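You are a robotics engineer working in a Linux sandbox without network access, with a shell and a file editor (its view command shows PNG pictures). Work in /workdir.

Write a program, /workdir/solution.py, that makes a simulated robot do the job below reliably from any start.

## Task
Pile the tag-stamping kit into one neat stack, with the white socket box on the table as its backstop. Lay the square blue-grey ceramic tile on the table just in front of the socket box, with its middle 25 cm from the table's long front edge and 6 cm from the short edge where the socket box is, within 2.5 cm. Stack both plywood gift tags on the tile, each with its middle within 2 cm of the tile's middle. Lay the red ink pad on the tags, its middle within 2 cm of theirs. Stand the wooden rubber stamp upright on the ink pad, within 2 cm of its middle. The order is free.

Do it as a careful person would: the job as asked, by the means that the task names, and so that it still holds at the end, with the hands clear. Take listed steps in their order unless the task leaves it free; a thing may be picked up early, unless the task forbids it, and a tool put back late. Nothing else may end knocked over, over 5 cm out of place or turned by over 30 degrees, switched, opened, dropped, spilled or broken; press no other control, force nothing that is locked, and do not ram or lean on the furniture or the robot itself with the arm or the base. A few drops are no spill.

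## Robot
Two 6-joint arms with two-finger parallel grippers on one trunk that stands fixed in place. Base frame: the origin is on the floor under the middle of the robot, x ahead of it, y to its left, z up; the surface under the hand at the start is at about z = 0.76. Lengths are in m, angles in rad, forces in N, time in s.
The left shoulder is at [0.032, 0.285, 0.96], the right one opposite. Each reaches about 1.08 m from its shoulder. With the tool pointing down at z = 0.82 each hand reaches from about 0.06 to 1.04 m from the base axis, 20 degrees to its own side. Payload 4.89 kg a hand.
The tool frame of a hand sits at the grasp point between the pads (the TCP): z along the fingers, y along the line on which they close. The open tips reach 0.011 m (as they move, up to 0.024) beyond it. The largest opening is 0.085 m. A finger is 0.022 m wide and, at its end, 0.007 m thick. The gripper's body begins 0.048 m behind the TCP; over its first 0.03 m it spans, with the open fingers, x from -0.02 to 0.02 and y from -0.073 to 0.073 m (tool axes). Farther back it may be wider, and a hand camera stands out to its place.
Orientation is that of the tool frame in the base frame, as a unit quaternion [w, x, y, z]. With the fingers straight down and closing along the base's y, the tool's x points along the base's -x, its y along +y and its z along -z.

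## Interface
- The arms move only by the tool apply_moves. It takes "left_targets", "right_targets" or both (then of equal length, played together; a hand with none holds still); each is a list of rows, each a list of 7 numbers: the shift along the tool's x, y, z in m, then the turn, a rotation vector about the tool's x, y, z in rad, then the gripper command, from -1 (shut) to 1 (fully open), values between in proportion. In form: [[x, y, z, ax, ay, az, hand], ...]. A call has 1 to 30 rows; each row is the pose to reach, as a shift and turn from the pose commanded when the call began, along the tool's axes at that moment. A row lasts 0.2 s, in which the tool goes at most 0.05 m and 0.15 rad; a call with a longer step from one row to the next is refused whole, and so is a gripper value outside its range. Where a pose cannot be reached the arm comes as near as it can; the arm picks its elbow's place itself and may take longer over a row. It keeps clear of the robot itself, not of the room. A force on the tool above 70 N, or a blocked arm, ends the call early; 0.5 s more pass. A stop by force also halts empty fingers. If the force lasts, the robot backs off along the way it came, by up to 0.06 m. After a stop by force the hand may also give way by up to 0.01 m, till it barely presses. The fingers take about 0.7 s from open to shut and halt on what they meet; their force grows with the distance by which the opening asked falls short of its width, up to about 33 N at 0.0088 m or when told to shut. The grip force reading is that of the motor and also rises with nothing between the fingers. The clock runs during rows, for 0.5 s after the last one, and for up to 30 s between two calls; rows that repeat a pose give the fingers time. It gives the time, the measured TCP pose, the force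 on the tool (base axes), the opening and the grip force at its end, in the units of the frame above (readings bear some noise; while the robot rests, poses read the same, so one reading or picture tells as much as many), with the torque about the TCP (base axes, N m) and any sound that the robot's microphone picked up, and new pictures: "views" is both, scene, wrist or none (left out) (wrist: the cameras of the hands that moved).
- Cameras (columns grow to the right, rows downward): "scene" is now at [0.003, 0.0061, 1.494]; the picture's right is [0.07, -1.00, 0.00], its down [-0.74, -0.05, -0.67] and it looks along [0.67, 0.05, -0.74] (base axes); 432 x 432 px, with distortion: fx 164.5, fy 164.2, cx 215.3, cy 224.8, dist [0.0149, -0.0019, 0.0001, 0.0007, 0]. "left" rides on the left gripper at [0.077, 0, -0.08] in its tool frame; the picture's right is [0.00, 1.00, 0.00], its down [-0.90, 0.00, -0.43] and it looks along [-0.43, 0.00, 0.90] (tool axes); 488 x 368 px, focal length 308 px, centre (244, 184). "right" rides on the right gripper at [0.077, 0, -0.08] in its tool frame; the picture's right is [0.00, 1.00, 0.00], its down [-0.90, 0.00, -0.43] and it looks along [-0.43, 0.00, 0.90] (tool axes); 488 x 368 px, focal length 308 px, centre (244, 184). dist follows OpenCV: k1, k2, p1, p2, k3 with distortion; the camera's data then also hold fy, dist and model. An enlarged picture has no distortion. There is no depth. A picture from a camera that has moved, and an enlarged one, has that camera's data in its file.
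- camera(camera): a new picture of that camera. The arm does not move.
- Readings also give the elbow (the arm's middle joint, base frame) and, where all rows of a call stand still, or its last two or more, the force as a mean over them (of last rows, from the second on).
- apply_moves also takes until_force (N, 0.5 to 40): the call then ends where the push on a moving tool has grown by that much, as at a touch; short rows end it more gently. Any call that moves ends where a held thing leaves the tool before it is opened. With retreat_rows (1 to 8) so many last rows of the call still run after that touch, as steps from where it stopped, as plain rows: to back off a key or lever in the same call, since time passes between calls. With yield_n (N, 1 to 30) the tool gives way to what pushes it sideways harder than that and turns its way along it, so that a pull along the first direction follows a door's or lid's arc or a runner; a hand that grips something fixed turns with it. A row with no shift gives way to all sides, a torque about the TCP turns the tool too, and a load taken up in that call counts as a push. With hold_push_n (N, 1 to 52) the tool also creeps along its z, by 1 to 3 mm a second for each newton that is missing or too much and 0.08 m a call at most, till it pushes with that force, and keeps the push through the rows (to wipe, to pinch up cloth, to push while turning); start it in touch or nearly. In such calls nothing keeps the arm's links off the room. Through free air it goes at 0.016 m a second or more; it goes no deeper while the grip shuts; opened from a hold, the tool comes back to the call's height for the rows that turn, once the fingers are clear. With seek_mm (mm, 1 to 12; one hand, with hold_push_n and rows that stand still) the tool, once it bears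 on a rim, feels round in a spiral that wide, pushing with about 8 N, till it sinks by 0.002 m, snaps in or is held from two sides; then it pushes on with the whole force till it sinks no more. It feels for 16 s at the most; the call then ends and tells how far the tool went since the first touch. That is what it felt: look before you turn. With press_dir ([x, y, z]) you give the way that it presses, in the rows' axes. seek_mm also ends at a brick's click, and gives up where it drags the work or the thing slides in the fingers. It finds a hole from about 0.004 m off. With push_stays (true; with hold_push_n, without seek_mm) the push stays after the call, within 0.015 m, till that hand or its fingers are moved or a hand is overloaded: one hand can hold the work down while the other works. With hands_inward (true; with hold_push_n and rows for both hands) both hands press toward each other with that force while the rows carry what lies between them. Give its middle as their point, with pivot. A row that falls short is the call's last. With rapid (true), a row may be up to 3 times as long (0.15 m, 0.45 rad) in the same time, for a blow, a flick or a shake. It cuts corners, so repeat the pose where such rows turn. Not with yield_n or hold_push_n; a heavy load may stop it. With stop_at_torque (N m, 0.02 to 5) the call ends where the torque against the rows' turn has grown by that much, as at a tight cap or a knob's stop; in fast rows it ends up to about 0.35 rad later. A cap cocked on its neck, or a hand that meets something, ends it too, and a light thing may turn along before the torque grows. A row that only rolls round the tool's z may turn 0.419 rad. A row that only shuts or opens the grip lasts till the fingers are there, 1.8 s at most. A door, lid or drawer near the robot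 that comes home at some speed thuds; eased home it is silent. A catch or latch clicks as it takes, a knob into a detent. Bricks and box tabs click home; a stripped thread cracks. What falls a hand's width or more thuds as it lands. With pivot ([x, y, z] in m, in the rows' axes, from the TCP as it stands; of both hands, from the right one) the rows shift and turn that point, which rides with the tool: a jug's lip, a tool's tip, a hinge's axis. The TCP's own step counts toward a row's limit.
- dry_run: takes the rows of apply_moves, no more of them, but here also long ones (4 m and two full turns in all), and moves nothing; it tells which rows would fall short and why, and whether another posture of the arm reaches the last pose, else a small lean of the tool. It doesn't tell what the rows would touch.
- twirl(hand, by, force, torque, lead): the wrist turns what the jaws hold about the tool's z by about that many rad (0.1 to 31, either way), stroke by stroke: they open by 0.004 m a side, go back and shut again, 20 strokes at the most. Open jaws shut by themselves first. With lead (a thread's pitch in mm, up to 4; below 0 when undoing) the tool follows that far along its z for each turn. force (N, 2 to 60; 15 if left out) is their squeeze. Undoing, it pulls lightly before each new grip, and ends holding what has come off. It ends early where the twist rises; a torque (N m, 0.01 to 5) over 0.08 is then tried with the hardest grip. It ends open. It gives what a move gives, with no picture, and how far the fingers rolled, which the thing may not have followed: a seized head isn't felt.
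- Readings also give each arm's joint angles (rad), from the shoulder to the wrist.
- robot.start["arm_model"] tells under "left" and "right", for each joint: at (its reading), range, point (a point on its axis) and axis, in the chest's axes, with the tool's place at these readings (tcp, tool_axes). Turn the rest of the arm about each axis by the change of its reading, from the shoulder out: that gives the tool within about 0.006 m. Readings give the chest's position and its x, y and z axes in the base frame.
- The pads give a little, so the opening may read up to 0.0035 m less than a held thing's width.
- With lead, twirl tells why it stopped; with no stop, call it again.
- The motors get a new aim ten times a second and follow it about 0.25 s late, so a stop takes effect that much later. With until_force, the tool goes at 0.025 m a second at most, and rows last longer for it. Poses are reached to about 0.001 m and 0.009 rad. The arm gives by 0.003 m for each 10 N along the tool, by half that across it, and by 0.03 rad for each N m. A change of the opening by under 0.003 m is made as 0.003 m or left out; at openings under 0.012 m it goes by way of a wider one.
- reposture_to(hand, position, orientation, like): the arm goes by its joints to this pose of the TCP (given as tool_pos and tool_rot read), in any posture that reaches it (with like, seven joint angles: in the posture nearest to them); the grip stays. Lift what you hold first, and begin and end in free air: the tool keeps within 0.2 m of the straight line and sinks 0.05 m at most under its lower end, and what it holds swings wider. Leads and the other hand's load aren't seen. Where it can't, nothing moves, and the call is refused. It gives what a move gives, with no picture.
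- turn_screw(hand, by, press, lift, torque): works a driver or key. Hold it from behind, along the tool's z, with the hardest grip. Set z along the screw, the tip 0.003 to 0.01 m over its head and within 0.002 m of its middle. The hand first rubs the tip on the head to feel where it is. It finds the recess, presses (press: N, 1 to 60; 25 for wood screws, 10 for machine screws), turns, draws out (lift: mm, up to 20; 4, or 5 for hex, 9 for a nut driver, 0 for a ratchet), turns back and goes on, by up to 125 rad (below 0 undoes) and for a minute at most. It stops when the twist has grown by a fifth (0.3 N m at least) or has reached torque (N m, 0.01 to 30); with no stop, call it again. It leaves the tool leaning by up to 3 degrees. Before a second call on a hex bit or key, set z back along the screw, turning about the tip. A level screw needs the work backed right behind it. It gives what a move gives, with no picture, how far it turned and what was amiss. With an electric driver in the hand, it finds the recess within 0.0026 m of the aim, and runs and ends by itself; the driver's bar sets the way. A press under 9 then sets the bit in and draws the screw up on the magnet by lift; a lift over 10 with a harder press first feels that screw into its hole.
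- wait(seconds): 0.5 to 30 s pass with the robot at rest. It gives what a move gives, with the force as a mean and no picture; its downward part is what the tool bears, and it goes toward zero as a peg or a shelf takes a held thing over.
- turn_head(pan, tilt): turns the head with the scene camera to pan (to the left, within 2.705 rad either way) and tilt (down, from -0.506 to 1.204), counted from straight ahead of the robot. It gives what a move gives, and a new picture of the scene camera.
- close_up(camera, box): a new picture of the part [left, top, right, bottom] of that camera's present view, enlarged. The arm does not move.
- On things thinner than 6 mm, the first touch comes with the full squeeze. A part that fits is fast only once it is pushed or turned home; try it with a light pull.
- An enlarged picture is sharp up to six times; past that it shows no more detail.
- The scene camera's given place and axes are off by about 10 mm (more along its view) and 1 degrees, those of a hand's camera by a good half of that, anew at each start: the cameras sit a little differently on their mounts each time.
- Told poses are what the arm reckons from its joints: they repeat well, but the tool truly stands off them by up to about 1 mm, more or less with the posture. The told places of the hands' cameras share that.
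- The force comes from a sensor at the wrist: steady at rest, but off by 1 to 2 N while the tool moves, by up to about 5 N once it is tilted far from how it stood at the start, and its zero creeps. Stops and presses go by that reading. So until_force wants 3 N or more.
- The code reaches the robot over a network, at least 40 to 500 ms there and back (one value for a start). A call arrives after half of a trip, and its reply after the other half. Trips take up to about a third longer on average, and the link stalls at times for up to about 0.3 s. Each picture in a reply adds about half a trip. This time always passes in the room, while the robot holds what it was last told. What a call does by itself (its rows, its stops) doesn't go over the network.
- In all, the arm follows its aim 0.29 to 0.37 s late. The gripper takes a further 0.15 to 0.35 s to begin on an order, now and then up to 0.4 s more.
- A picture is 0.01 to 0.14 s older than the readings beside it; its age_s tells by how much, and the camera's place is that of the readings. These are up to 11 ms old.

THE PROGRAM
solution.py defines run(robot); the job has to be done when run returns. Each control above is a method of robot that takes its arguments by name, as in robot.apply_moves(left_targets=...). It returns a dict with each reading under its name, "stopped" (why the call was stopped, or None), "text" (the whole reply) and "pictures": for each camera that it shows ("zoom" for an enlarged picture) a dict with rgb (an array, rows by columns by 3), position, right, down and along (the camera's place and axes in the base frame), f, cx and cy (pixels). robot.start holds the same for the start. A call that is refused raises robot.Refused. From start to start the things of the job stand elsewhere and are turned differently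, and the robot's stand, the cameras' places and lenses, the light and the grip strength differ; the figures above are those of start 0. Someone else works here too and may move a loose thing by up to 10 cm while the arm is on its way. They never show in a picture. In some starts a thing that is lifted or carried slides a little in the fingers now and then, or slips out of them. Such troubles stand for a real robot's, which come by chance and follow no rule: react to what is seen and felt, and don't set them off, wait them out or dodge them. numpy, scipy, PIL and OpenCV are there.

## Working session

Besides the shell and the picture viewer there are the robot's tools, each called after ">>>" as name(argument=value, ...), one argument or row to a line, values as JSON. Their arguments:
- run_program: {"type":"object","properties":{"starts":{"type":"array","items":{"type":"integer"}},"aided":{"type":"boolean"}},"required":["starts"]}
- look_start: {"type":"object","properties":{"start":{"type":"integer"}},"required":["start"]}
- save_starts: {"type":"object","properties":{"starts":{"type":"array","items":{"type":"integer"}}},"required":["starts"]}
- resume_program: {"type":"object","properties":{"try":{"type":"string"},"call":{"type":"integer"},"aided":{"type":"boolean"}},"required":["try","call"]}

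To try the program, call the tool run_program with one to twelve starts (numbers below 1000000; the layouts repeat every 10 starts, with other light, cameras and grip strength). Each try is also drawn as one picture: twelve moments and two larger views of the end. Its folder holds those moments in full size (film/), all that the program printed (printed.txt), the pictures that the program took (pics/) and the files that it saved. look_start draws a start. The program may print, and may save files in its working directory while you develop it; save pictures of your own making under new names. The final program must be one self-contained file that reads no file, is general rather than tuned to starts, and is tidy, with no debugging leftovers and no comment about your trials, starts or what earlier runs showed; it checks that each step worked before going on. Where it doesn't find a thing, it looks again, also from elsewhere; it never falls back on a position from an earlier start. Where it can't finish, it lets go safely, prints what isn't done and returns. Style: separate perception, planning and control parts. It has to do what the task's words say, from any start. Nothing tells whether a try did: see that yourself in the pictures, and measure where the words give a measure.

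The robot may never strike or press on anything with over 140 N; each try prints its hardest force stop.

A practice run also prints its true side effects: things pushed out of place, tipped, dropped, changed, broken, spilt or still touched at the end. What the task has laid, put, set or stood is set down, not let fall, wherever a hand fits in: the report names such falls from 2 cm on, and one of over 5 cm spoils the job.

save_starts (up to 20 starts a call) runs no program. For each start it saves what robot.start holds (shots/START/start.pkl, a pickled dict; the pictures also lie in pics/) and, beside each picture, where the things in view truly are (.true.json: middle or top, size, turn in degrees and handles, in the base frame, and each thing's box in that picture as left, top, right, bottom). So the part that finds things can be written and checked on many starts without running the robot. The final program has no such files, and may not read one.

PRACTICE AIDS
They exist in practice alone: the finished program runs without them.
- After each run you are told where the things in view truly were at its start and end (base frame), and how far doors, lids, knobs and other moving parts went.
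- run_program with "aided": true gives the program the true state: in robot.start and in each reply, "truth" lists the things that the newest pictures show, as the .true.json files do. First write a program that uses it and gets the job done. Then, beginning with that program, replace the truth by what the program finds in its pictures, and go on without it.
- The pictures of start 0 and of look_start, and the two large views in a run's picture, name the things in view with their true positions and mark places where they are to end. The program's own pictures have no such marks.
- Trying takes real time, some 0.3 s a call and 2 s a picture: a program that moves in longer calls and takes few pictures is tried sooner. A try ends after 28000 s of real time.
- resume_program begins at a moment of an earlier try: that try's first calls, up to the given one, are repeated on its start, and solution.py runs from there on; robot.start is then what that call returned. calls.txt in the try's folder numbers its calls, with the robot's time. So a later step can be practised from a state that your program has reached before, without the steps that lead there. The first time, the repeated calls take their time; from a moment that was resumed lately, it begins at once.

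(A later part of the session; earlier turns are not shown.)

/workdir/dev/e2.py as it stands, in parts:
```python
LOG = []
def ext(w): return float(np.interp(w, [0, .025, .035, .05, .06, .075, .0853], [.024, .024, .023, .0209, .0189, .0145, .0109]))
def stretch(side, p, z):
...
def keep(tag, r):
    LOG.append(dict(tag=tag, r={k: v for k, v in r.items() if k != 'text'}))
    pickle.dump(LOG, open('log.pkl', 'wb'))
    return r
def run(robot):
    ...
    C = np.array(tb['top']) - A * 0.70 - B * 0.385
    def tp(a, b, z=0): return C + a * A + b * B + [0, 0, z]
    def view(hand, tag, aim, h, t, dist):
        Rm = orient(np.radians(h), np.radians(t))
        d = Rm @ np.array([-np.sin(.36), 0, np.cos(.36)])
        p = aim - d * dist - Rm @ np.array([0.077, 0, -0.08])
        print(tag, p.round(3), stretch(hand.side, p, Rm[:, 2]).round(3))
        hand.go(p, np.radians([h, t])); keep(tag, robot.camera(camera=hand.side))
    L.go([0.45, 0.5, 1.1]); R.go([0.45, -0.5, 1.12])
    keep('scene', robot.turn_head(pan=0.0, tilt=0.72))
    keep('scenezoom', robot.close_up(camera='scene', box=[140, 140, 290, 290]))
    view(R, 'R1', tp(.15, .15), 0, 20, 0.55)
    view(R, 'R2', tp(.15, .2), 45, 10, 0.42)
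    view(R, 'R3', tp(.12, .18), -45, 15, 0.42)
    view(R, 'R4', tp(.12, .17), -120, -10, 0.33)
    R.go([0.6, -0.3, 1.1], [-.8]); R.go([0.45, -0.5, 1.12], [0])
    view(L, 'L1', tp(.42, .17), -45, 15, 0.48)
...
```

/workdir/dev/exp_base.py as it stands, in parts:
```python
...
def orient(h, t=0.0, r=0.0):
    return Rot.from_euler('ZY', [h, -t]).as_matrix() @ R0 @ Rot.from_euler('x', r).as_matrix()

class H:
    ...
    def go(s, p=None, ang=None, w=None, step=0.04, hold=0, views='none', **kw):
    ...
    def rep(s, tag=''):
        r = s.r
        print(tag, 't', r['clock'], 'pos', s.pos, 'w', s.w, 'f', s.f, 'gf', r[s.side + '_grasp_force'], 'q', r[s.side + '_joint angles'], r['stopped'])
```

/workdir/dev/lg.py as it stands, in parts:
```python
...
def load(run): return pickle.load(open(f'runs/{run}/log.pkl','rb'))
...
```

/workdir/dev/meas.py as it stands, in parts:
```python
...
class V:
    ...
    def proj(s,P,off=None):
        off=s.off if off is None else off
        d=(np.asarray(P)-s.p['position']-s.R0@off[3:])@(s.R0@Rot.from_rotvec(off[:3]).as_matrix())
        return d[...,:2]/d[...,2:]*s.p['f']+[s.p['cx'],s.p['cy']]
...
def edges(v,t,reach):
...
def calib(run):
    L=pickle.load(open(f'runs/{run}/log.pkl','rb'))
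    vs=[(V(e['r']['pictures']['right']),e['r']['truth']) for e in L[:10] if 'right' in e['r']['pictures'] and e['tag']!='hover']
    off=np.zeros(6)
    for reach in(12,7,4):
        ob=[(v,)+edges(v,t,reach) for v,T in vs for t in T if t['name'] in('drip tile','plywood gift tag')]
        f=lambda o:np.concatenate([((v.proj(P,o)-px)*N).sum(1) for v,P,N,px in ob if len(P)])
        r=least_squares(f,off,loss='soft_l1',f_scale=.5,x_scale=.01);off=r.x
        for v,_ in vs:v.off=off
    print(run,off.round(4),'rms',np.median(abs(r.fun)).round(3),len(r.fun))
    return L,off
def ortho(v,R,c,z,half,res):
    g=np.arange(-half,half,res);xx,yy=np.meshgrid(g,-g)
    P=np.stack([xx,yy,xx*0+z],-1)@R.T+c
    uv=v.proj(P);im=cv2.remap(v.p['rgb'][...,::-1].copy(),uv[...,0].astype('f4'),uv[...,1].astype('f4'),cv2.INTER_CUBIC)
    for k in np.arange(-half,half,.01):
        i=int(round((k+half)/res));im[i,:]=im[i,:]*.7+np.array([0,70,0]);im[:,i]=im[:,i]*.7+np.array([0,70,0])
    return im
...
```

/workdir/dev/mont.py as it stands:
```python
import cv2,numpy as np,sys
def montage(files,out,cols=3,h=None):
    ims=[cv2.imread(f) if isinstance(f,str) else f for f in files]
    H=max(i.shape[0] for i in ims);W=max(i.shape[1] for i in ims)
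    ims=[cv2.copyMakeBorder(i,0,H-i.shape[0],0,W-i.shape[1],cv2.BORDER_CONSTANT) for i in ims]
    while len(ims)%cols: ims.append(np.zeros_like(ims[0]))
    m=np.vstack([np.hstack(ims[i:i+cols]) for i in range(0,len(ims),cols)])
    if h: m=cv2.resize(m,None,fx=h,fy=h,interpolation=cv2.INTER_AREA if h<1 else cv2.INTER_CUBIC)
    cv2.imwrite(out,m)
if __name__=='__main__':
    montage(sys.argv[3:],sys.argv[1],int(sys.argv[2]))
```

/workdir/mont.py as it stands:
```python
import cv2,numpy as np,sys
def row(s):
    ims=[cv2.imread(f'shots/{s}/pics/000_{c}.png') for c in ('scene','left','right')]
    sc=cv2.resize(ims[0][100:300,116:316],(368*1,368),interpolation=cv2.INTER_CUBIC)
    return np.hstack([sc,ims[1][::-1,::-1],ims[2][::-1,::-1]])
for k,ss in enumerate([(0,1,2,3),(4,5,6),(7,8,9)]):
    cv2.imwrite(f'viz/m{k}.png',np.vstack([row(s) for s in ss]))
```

View /workdir/viz/a.png

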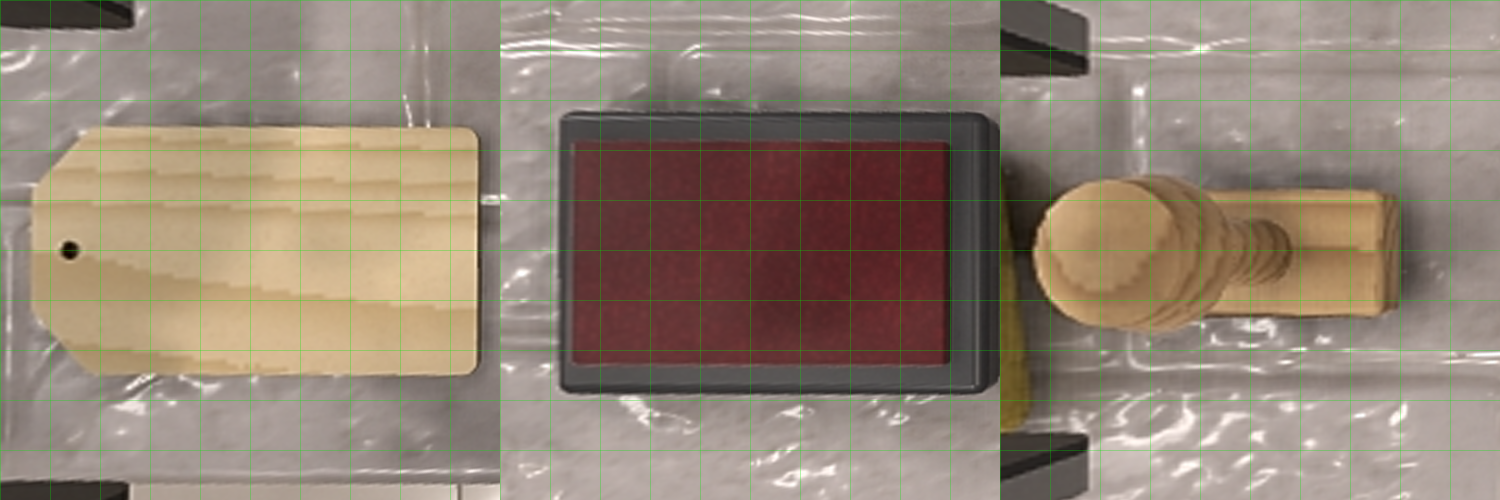

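```bash
cd /workdir; cat > dev/cord.py <<'E'
from meas import *
ims=[]
for s in(0,3,5):
    L,off=calib(f'004_start{s}')
    tb=[t for t in L[0]['r']['truth'] if 'table' in t['name']][0]
    A=np.array([1,1,0])/2**.5;B=np.array([1,-1,0])/2**.5;C=np.array(tb['top'])-A*.7-B*.385
    a,b,z=np.meshgrid(np.arange(-.02,.22,.001),np.arange(.18,.42,.001),np.arange(0,.07,.002),indexing='ij')
    P=C+a[...,None]*A+b[...,None]*B+z[...,None]*np.array([0,0,1])
    occ=np.ones(a.shape,bool)
    for e in L[3:7]:
        v=V(e['r']['pictures']['right']);v.off=off
        uv=v.proj(P.reshape(240,-1,3));d=cv2.remap(v.F[...,2],uv[...,0].astype('f4'),uv[...,1].astype('f4'),cv2.INTER_LINEAR,borderValue=-2).reshape(a.shape)
        occ&=d<-.55
    top=np.where(occ,z,-.01).max(2)
    im=cv2.applyColorMap(((top+.01)/.08*255).astype('u1'),cv2.COLORMAP_TURBO).transpose(1,0,2)[::-1,::-1]
    im=cv2.resize(im,None,fx=2,fy=2,interpolation=cv2.INTER_NEAREST)
    px=lambda a,b:(int((.22-a)*2000),int((.42-b)*2000))
    cv2.rectangle(im,px(.06-.0375,.25-.0375),px(.06+.0375,.25+.0375),(255,255,255));cv2.circle(im,px(.06,.25),50,(255,255,255));cv2.line(im,px(0,0),px(0,1),(255,255,255))
    cv2.rectangle(im,px(.05-.043,.34-.043),px(.05+.043,.34+.043),(0,255,255))
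    ims.append(im)
    for aa in(.04,.05,.06,.07,.08,.09,.1,.11,.12,.13,.14,.15):
        i=int(round((aa+.02)*1000));m=occ[i]&(b[i]<.3)
        if m.any() and s!=3:print('along',aa,'in %.3f..%.3f z %.3f..%.3f'%(b[i][m].min(),b[i][m].max(),z[i][m].min(),z[i][m].max()))
    v=V(L[4]['r']['pictures']['right']);v.off=off
    ims.append(ortho(v,np.array([-A,B,[0,0,1]]).T,C+.1*A+.3*B,0,.12,.0005))
montage(ims[0::2]+ims[1::2],'viz/a.png',3)
E
python3 dev/cord.py
```

```text
004_start0 [-0.0093  0.002   0.0026  0.0065  0.0028  0.0042] rms 0.432 460
along 0.05 in 0.273..0.299 z 0.046..0.056
along 0.06 in 0.257..0.262 z 0.032..0.042
along 0.07 in 0.252..0.257 z 0.024..0.032
along 0.08 in 0.251..0.257 z 0.018..0.026
along 0.09 in 0.253..0.258 z 0.012..0.020
along 0.1 in 0.256..0.260 z 0.008..0.016
along 0.11 in 0.258..0.263 z 0.004..0.014
along 0.12 in 0.262..0.266 z 0.000..0.010
along 0.13 in 0.266..0.270 z 0.000..0.008
along 0.14 in 0.273..0.278 z 0.000..0.006
along 0.15 in 0.286..0.291 z 0.000..0.006
004_start3 [-0.0003 -0.0058 -0.0003 -0.0001  0.002   0.0028] rms 0.356 392
004_start5 [-0.0046  0.0055  0.0047 -0.0014 -0.0052 -0.0042] rms 0.259 482
along 0.05 in 0.270..0.299 z 0.046..0.056
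along 0.06 in 0.257..0.263 z 0.032..0.042
along 0.07 in 0.253..0.258 z 0.024..0.032
along 0.08 in 0.253..0.258 z 0.016..0.024
along 0.09 in 0.255..0.260 z 0.010..0.018
along 0.1 in 0.258..0.262 z 0.006..0.014
along 0.11 in 0.260..0.265 z 0.002..0.010
along 0.12 in 0.263..0.268 z 0.000..0.008
along 0.13 in 0.268..0.271 z 0.000..0.006
along 0.14 in 0.274..0.279 z 0.000..0.006
along 0.15 in 0.285..0.291 z 0.000..0.006
```

View /workdir/viz/a.png

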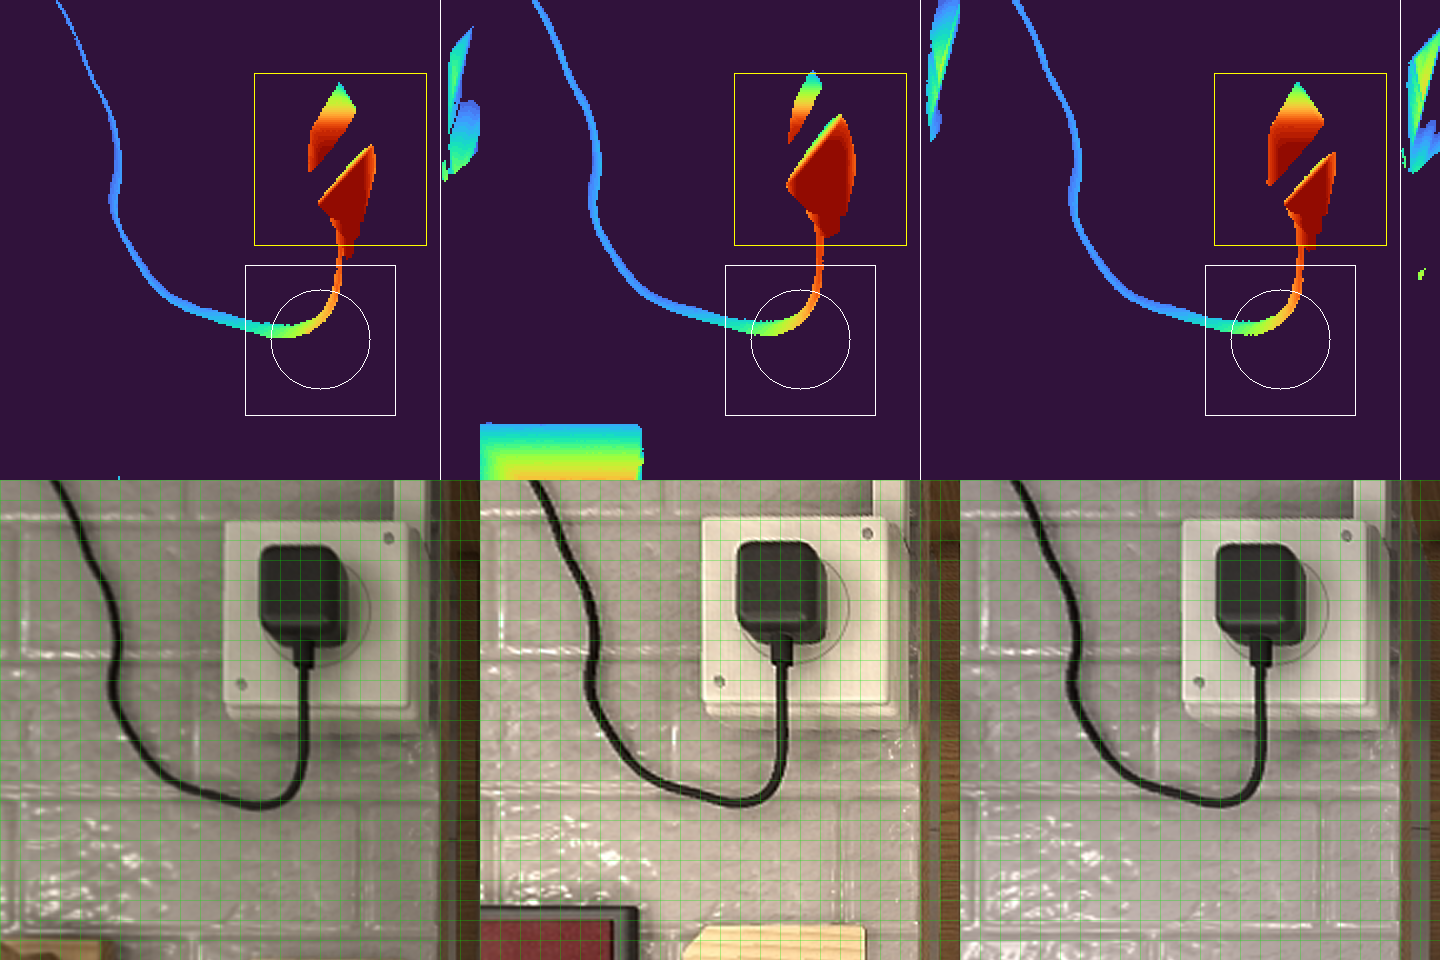

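```bash
cd /workdir; python3 - <<'E'
s=open('dev/e2.py').read()
head=s[:s.index("    L.go([0.45, 0.5, 1.1]); R.go")]
body='''
    def views3():
        R.go([*R.pos[:2], .95])
        view(R, 'R2', tp(.12, .25), 45, 5, 0.36)
        view(R, 'R3', tp(.10, .22), -45, 10, 0.36)
        view(R, 'R4', tp(.10, .22), -120, -10, 0.30)
    def find(name, r): return [t for t in r['truth'] if t['name'] == name]
    L.go([0.45, 0.5, 1.1])
    views3()
    T = [t for e in LOG for t in e['r']['truth']]
    for a0, a1 in (((.105, .235), (.13, .295)), ((.11, .235), (.125, .325)), ((.11, .24), (.155, .33))):
        R.go(tp(*a0, .15), [-.6], w=0.004)
        R.go(tp(*a0, .0255), step=.02)
        R.go(tp(*a1, .0255), step=.005, views='wrist'); R.rep('pushed'); keep('push', R.r)
        R.go(tp(*a0, .0255), step=.005)
        R.go(tp(*a0, .15), w=.085)
        views3()
    # slide a tag
    tag = min([t for t in T if 'tag' in t['name']], key=lambda t: t['centre'][0])
    p = np.array(tag['centre']); p[2] = .763
    R.go(p + [0, 0, .15], [-np.pi / 4], w=.04)
    R.go(p + [0, 0, ext(.04) + .005], step=.02)
    R.go(p + [0, 0, ext(.04) - .005], step=.001, until_force=3.5); R.rep('touch')
    R.go(R.pos - [0, 0, .001]); R.rep('press')
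    R.go(R.pos - B * .02 + A * 0.01 - [0, 0, .001], step=.004); R.rep('slid')
    r = keep('slid', R.go(R.pos + [0, 0, .08], views='wrist')); print(tag, find(tag['name'], r))
    # stamp from the side
    st = [t for t in T if 'stamp' in t['name']][0]; p = np.array(st['centre'])
    R.go(R.pos + [0, 0, .1], w=.085)
    view(R, 'stamp', p, -45, 45, .25)
    R.go([*R.pos[:2], 1.0])
    view(R, 'stamp', p, 45, 45, .25)
    R.go([*R.pos[:2], 1.0]); R.go([0.45, -0.5, 1.12], [0])
    keep('scene', robot.turn_head(pan=0.0, tilt=0.72))
    r = keep('scenezoom', robot.close_up(camera='scene', box=[140, 140, 290, 290]))
    pad = find('ink pad', r)[0]; p = np.array(pad['centre']); p[2] = .76
    h, t = np.radians([25 - 180, -45]); M = orient(h, t)
    tip = p - A * .012 + [0, 0, .011 * np.sin(-t) + .002]
    q = tip - M[:, 2] * ext(.064); print('stretch', stretch('left', q, M[:, 2]), stretch('left', q + [0, 0, .05], M[:, 2]))
    L.go([.7, .3, 1.0], [h, 0]); L.rep()
    L.go(q + [-.05, 0, .12], [h, t]); L.rep()
    keep('hover', L.go(q + [0, 0, .04], step=.02, views='wrist')); L.rep(); print(q)
    L.go(q, step=.005); L.rep('down')
    keep('closed', L.go(w=.045, hold=5, views='wrist')); L.rep('closed')
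    r = keep('lifted', L.go(L.pos + [-.01, 0, .02], step=.005, views='wrist')); L.rep('lifted'); print(find('ink pad', r))
    keep('scenezoom', robot.close_up(camera='scene', box=[130, 130, 240, 240]))
    r = keep('carried', L.go(L.pos + [-.15, -.1, 0], step=.02, views='wrist')); L.rep('carried'); print(find('ink pad', r))
    L.go(L.pos - [0, 0, .03], step=.002, until_force=3.5); L.rep('set')
    L.go(w=.085, hold=3)
    r = keep('placed', L.go(L.pos + [0, 0, .08], step=.02, views='wrist')); print(find('ink pad', r))
'''
open('dev/e3.py','w').write(head+body)
E
cat dev/exp_base.py dev/e3.py > solution.py
```

```text
(no output)
```

>>> run_program(
  starts=[9],
  aided=true,
)

```text
start 9: the program ran to its end; ended at 153 s after 71 calls; force stops 0; side effects: none; picture: runs/005_start9/film.png
truly, at the start (base frame, m): drip tile middle [0.779, 0.055, 0.763], turned -135.0 degrees; craft table top top [1.319, 0.166, 0.76], turned -135.0 degrees; plywood gift tag middle [0.723, -0.134, 0.761], turned -135.0 degrees; plywood gift tag middle [0.67, -0.1, 0.761], turned -135.0 degrees; ink pad middle [1.091, 0.26, 0.767], turned -135.0 degrees; rubber stamp middle [0.752, -0.033, 0.792], turned -135.0 degrees; glue gun plug middle [0.827, -0.262, 0.803], turned -135.0 degrees
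truly, at the end (base frame, m): drip tile middle [0.779, 0.055, 0.763], turned -135.0 degrees; craft table top top [1.319, 0.166, 0.76], turned -135.0 degrees; plywood gift tag middle [0.723, -0.134, 0.761], turned -135.0 degrees; plywood gift tag middle [0.664, -0.084, 0.761], turned -134.0 degrees; ink pad middle [0.933, 0.162, 0.767], turned -143.0 degrees; rubber stamp middle [0.752, -0.033, 0.792], turned -135.0 degrees; sponge middle [1.009, 0.009, 0.776]; ribbon offcut middle [1.115, 0.018, 0.761], its own corners [[1.111, 0.036, 0.762], [1.101, 0.019, 0.762], [1.123, 0.005, 0.761], [1.126, 0.012, 0.761]], 100% lying open; hot glue stick middle [1.078, -0.081, 0.767], turned -45.0 degrees; hot glue stick middle [1.088, -0.091, 0.767], turned -45.0 degrees; glue stick tray middle [1.094, -0.097, 0.768], turned -135.0 degrees; hot glue stick middle [1.098, -0.101, 0.767], turned -45.0 degrees; hot glue stick middle [1.108, -0.111, 0.767], turned -45.0 degrees; pencil middle [0.449, -0.689, 0.824], turned -132.0 degrees; foam bud middle [0.463, -0.767, 0.839], turned -135.0 degrees; foam bud middle [0.428, -0.803, 0.839], turned -135.0 degrees
ne, as far along as the tool got
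press t 107.9 pos [ 0.6705 -0.0998  0.7852] w 0.0409 f [ 0.  -0.7  3.5] gf 0.2 q [0.29, 0.714, 0.0, 1.56, 2.271, 1.576, 1.075] None
slid t 109.9 pos [ 0.6638 -0.0791  0.7849] w 0.0409 f [ 1.3 -2.   5.7] gf 0.8 q [0.319, 0.721, 0.0, 1.55, 2.271, 1.569, 1.105] None
{'name': 'plywood gift tag', 'centre': [0.67, -0.1, 0.761], 'size': [0.09, 0.05, 0.003], 'yaw': -135.0, 'tilt': 0, 'foot_top_z': [0.76, 0.763]} [{'name': 'plywood gift tag', 'centre': [0.723, -0.134, 0.761], 'size': [0.09, 0.05, 0.003], 'yaw': -135.0, 'tilt': 0, 'foot_top_z': [0.76, 0.763]}, {'name': 'plywood gift tag', 'centre': [0.664, -0.084, 0.761], 'size': [0.09, 0.05, 0.003], 'yaw': -134.0, 'tilt': 0, 'foot_top_z': [0.76, 0.763]}]
stamp [0.669 0.05  0.893] 0.662
stamp [ 0.669 -0.116  0.893] 0.427
stretch 0.8073355151796644 0.8044762592686256
 t 132.6 pos [0.699 0.3   0.999] w 0.0851 f [ 0.7  0.3 -0.3] gf 0.0 q [-0.019, 0.389, 0.0, 1.471, 1.861, 1.578, -2.723] None
 t 135.2 pos [1.021  0.2451 0.9015] w 0.0851 f [ 1.2 -1.6 -0.6] gf 0.1 q [0.136, 1.134, 0.0, 0.77, 2.597, 1.955, -2.709] None
 t 137.1 pos [1.0719 0.2465 0.8218] w 0.0851 f [ 2.2 -1.5 -0.2] gf 0.1 q [0.129, 1.447, 0.0, 0.344, 2.496, 1.96, -2.723] None
[1.07115447 0.24621735 0.78231282]
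down t 139.6 pos [1.071  0.2465 0.7826] w 0.0851 f [ 2.1 -1.7  0.3] gf 0.1 q [0.129, 1.51, 0.0, 0.309, 2.519, 1.958, -2.723] None
closed t 141.6 pos [1.0712 0.2465 0.7846] w 0.0644 f [ 1.4 -1.   2.2] gf 25.9 q [0.129, 1.508, 0.0, 0.311, 2.519, 1.958, -2.723] None
lifted t 143.5 pos [1.061  0.2463 0.8027] w 0.0641 f [ 2.3 -1.9 -1.7] gf 26.4 q [0.131, 1.415, 0.0, 0.456, 2.569, 1.96, -2.721] None
[{'name': 'ink pad', 'centre': [1.083, 0.262, 0.785], 'size': [0.09, 0.06, 0.015], 'yaw': -143.0, 'tilt': 1, 'foot_top_z': [0.776, 0.794]}]
carried t 146.7 pos [0.9114 0.1461 0.8018] w 0.0641 f [ 2.1 -1.9 -0.6] gf 25.5 q [0.288, 1.094, 0.0, 1.145, 2.889, 2.059, -2.585] None
[{'name': 'ink pad', 'centre': [0.934, 0.162, 0.784], 'size': [0.09, 0.06, 0.015], 'yaw': -143.0, 'tilt': 1, 'foot_top_z': [0.776, 0.792]}]
set t 149.9 pos [0.9111 0.1462 0.7849] w 0.0636 f [ 2.  -1.1  0.8] gf 26.2 q [0.29, 1.122, 0.0, 1.14, 2.911, 2.061, -2.587] stopped in row 12 (left hand): the force on the tool changed by as much as was asked; the commanded pose now lies on the row's line, as far along as the tool got
[{'name': 'ink pad', 'centre': [0.933, 0.162, 0.767], 'size': [0.09, 0.06, 0.015], 'yaw': -143.0, 'tilt': 0, 'foot_top_z': [0.76, 0.775]}]
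```

```bash
cd /workdir; grep pushed runs/005_start9/printed.txt | cut -c1-120; cat > dev/cord2.py <<'E'
from meas import *
import meas
run=sys.argv[1]
L=pickle.load(open(f'runs/{run}/log.pkl','rb'))
print([(i,e['tag']) for i,e in enumerate(L)])
vs=[(V(e['r']['pictures']['right']),e['r']['truth']) for e in L[:8] if e['tag'] in('start','R2','R3','R4')]
off=np.zeros(6)
for reach in(12,7,4):
    ob=[(v,)+edges(v,t,reach) for v,T in vs for t in T if t['name'] in('drip tile','plywood gift tag')]
    f=lambda o:np.concatenate([((v.proj(P,o)-px)*N).sum(1) for v,P,N,px in ob if len(P)])
    r=least_squares(f,off,loss='soft_l1',f_scale=.5,x_scale=.01);off=r.x
    for v,_ in vs:v.off=off
tb=[t for t in L[0]['r']['truth'] if 'table' in t['name']][0]
A=np.array([1,1,0])/2**.5;B=np.array([1,-1,0])/2**.5;C=np.array(tb['top'])-A*.7-B*.385
ims=[];ims2=[]
for k in [i for i,e in enumerate(L) if e['tag']=='R2']:
    a,b,z=np.meshgrid(np.arange(-.02,.22,.001),np.arange(.18,.42,.001),np.arange(0,.07,.002),indexing='ij')
    P=C+a[...,None]*A+b[...,None]*B+z[...,None]*np.array([0,0,1])
    occ=np.ones(a.shape,bool)
    for e in L[k:k+3]:
        v=V(e['r']['pictures']['right']);v.off=off
        uv=v.proj(P.reshape(240,-1,3));d=cv2.remap(v.F[...,2],uv[...,0].astype('f4'),uv[...,1].astype('f4'),cv2.INTER_LINEAR,borderValue=-2).reshape(a.shape)
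        occ&=d<-.55
    top=np.where(occ,z,-.01).max(2)
    im=cv2.applyColorMap(((top+.01)/.08*255).astype('u1'),cv2.COLORMAP_TURBO).transpose(1,0,2)[::-1,::-1]
    im=cv2.resize(im,None,fx=1.5,fy=1.5,interpolation=cv2.INTER_NEAREST)
    px=lambda a,b:(int((.22-a)*1500),int((.42-b)*1500))
    cv2.rectangle(im,px(.06-.0375,.25-.0375),px(.06+.0375,.25+.0375),(255,255,255));cv2.circle(im,px(.06,.25),37,(255,255,255));cv2.line(im,px(0,0),px(0,1),(255,255,255))
    cv2.rectangle(im,px(.05-.043,.34-.043),px(.05+.043,.34+.043),(0,255,255))
    ims.append(im)
    v=V(L[k]['r']['pictures']['right']);v.off=off
    ims2.append(ortho(v,np.array([-A,B,[0,0,1]]).T,C+.1*A+.3*B,0,.12,.24/360))
montage(ims+ims2,'viz/a.png',len(ims))
E
python3 dev/cord2.py 005_start9
```

```text
pushed t 23.0 pos [ 0.8524 -0.1727  0.7857] w 0.0045 f [-0.4  0.5  0. ] gf 0.1 q [0.14, 1.011, 0.0, 0.976, 1.988, 1.566,
pushed t 50.9 pos [ 0.8701 -0.1986  0.7857] w 0.0039 f [-0.5  0.3  0.4] gf 0.0 q [0.106, 1.038, 0.0, 0.922, 1.96, 1.569,
pushed t 80.5 pos [ 0.8947 -0.1793  0.7857] w 0.0036 f [-0.1 -0.2  0.8] gf 0.0 q [0.126, 1.126, 0.0, 0.744, 1.869, 1.567
[(0, 'start'), (1, 'R2'), (2, 'R3'), (3, 'R4'), (4, 'push'), (5, 'R2'), (6, 'R3'), (7, 'R4'), (8, 'push'), (9, 'R2'), (10, 'R3'), (11, 'R4'), (12, 'push'), (13, 'R2'), (14, 'R3'), (15, 'R4'), (16, 'slid'), (17, 'stamp'), (18, 'stamp'), (19, 'scene'), (20, 'scenezoom'), (21, 'hover'), (22, 'closed'), (23, 'lifted'), (24, 'scenezoom'), (25, 'carried'), (26, 'placed')]
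```

View /workdir/viz/a.png

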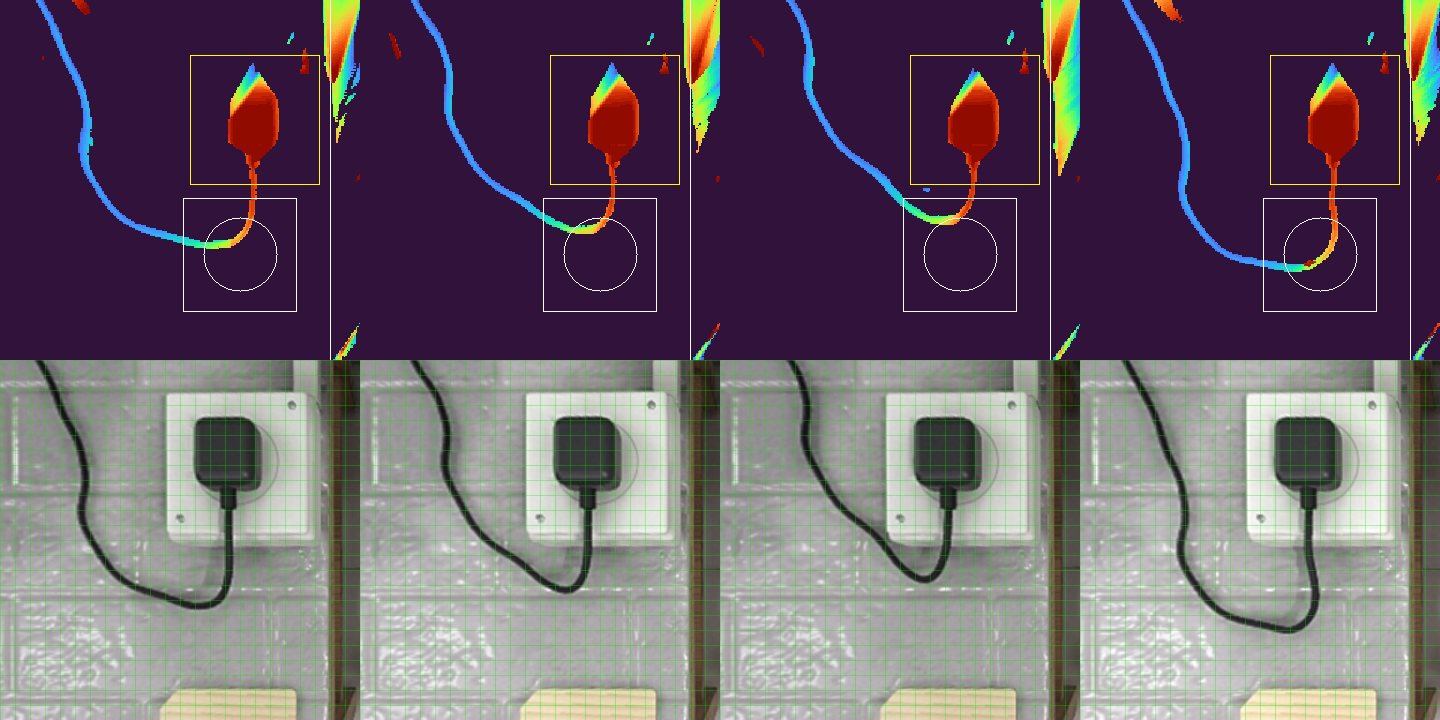

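```bash
cd /workdir; cat > dev/side.py <<'E'
exec(open('dev/cord2.py').read().split("ims=[];")[0].replace("sys.argv[1]","'005_start9'").replace("print([(i,e['tag']) for i,e in enumerate(L)])",""))
ims=[]
for i,ax in((17,A),(18,B)):
    v=V(L[i]['r']['pictures']['right']);v.off=off
    t=[t for t in L[i]['r']['truth'] if 'stamp' in t['name']][0];c=np.array([*t['centre'][:2],.79])
    n=np.cross(ax,[0,0,1.]);n*=np.sign(n@(v.p['position']-c))
    ims.append(ortho(v,np.array([ax,[0,0,1],n]).T,c,0,.04,.0002))
    ims.append(ortho(v,np.array([ax,[0,0,1],n]).T,c,.013 if i==17 else .025,.04,.0002))
montage(ims,'viz/a.png',4)
E
python3 dev/side.py
```

```text
(no output)
```

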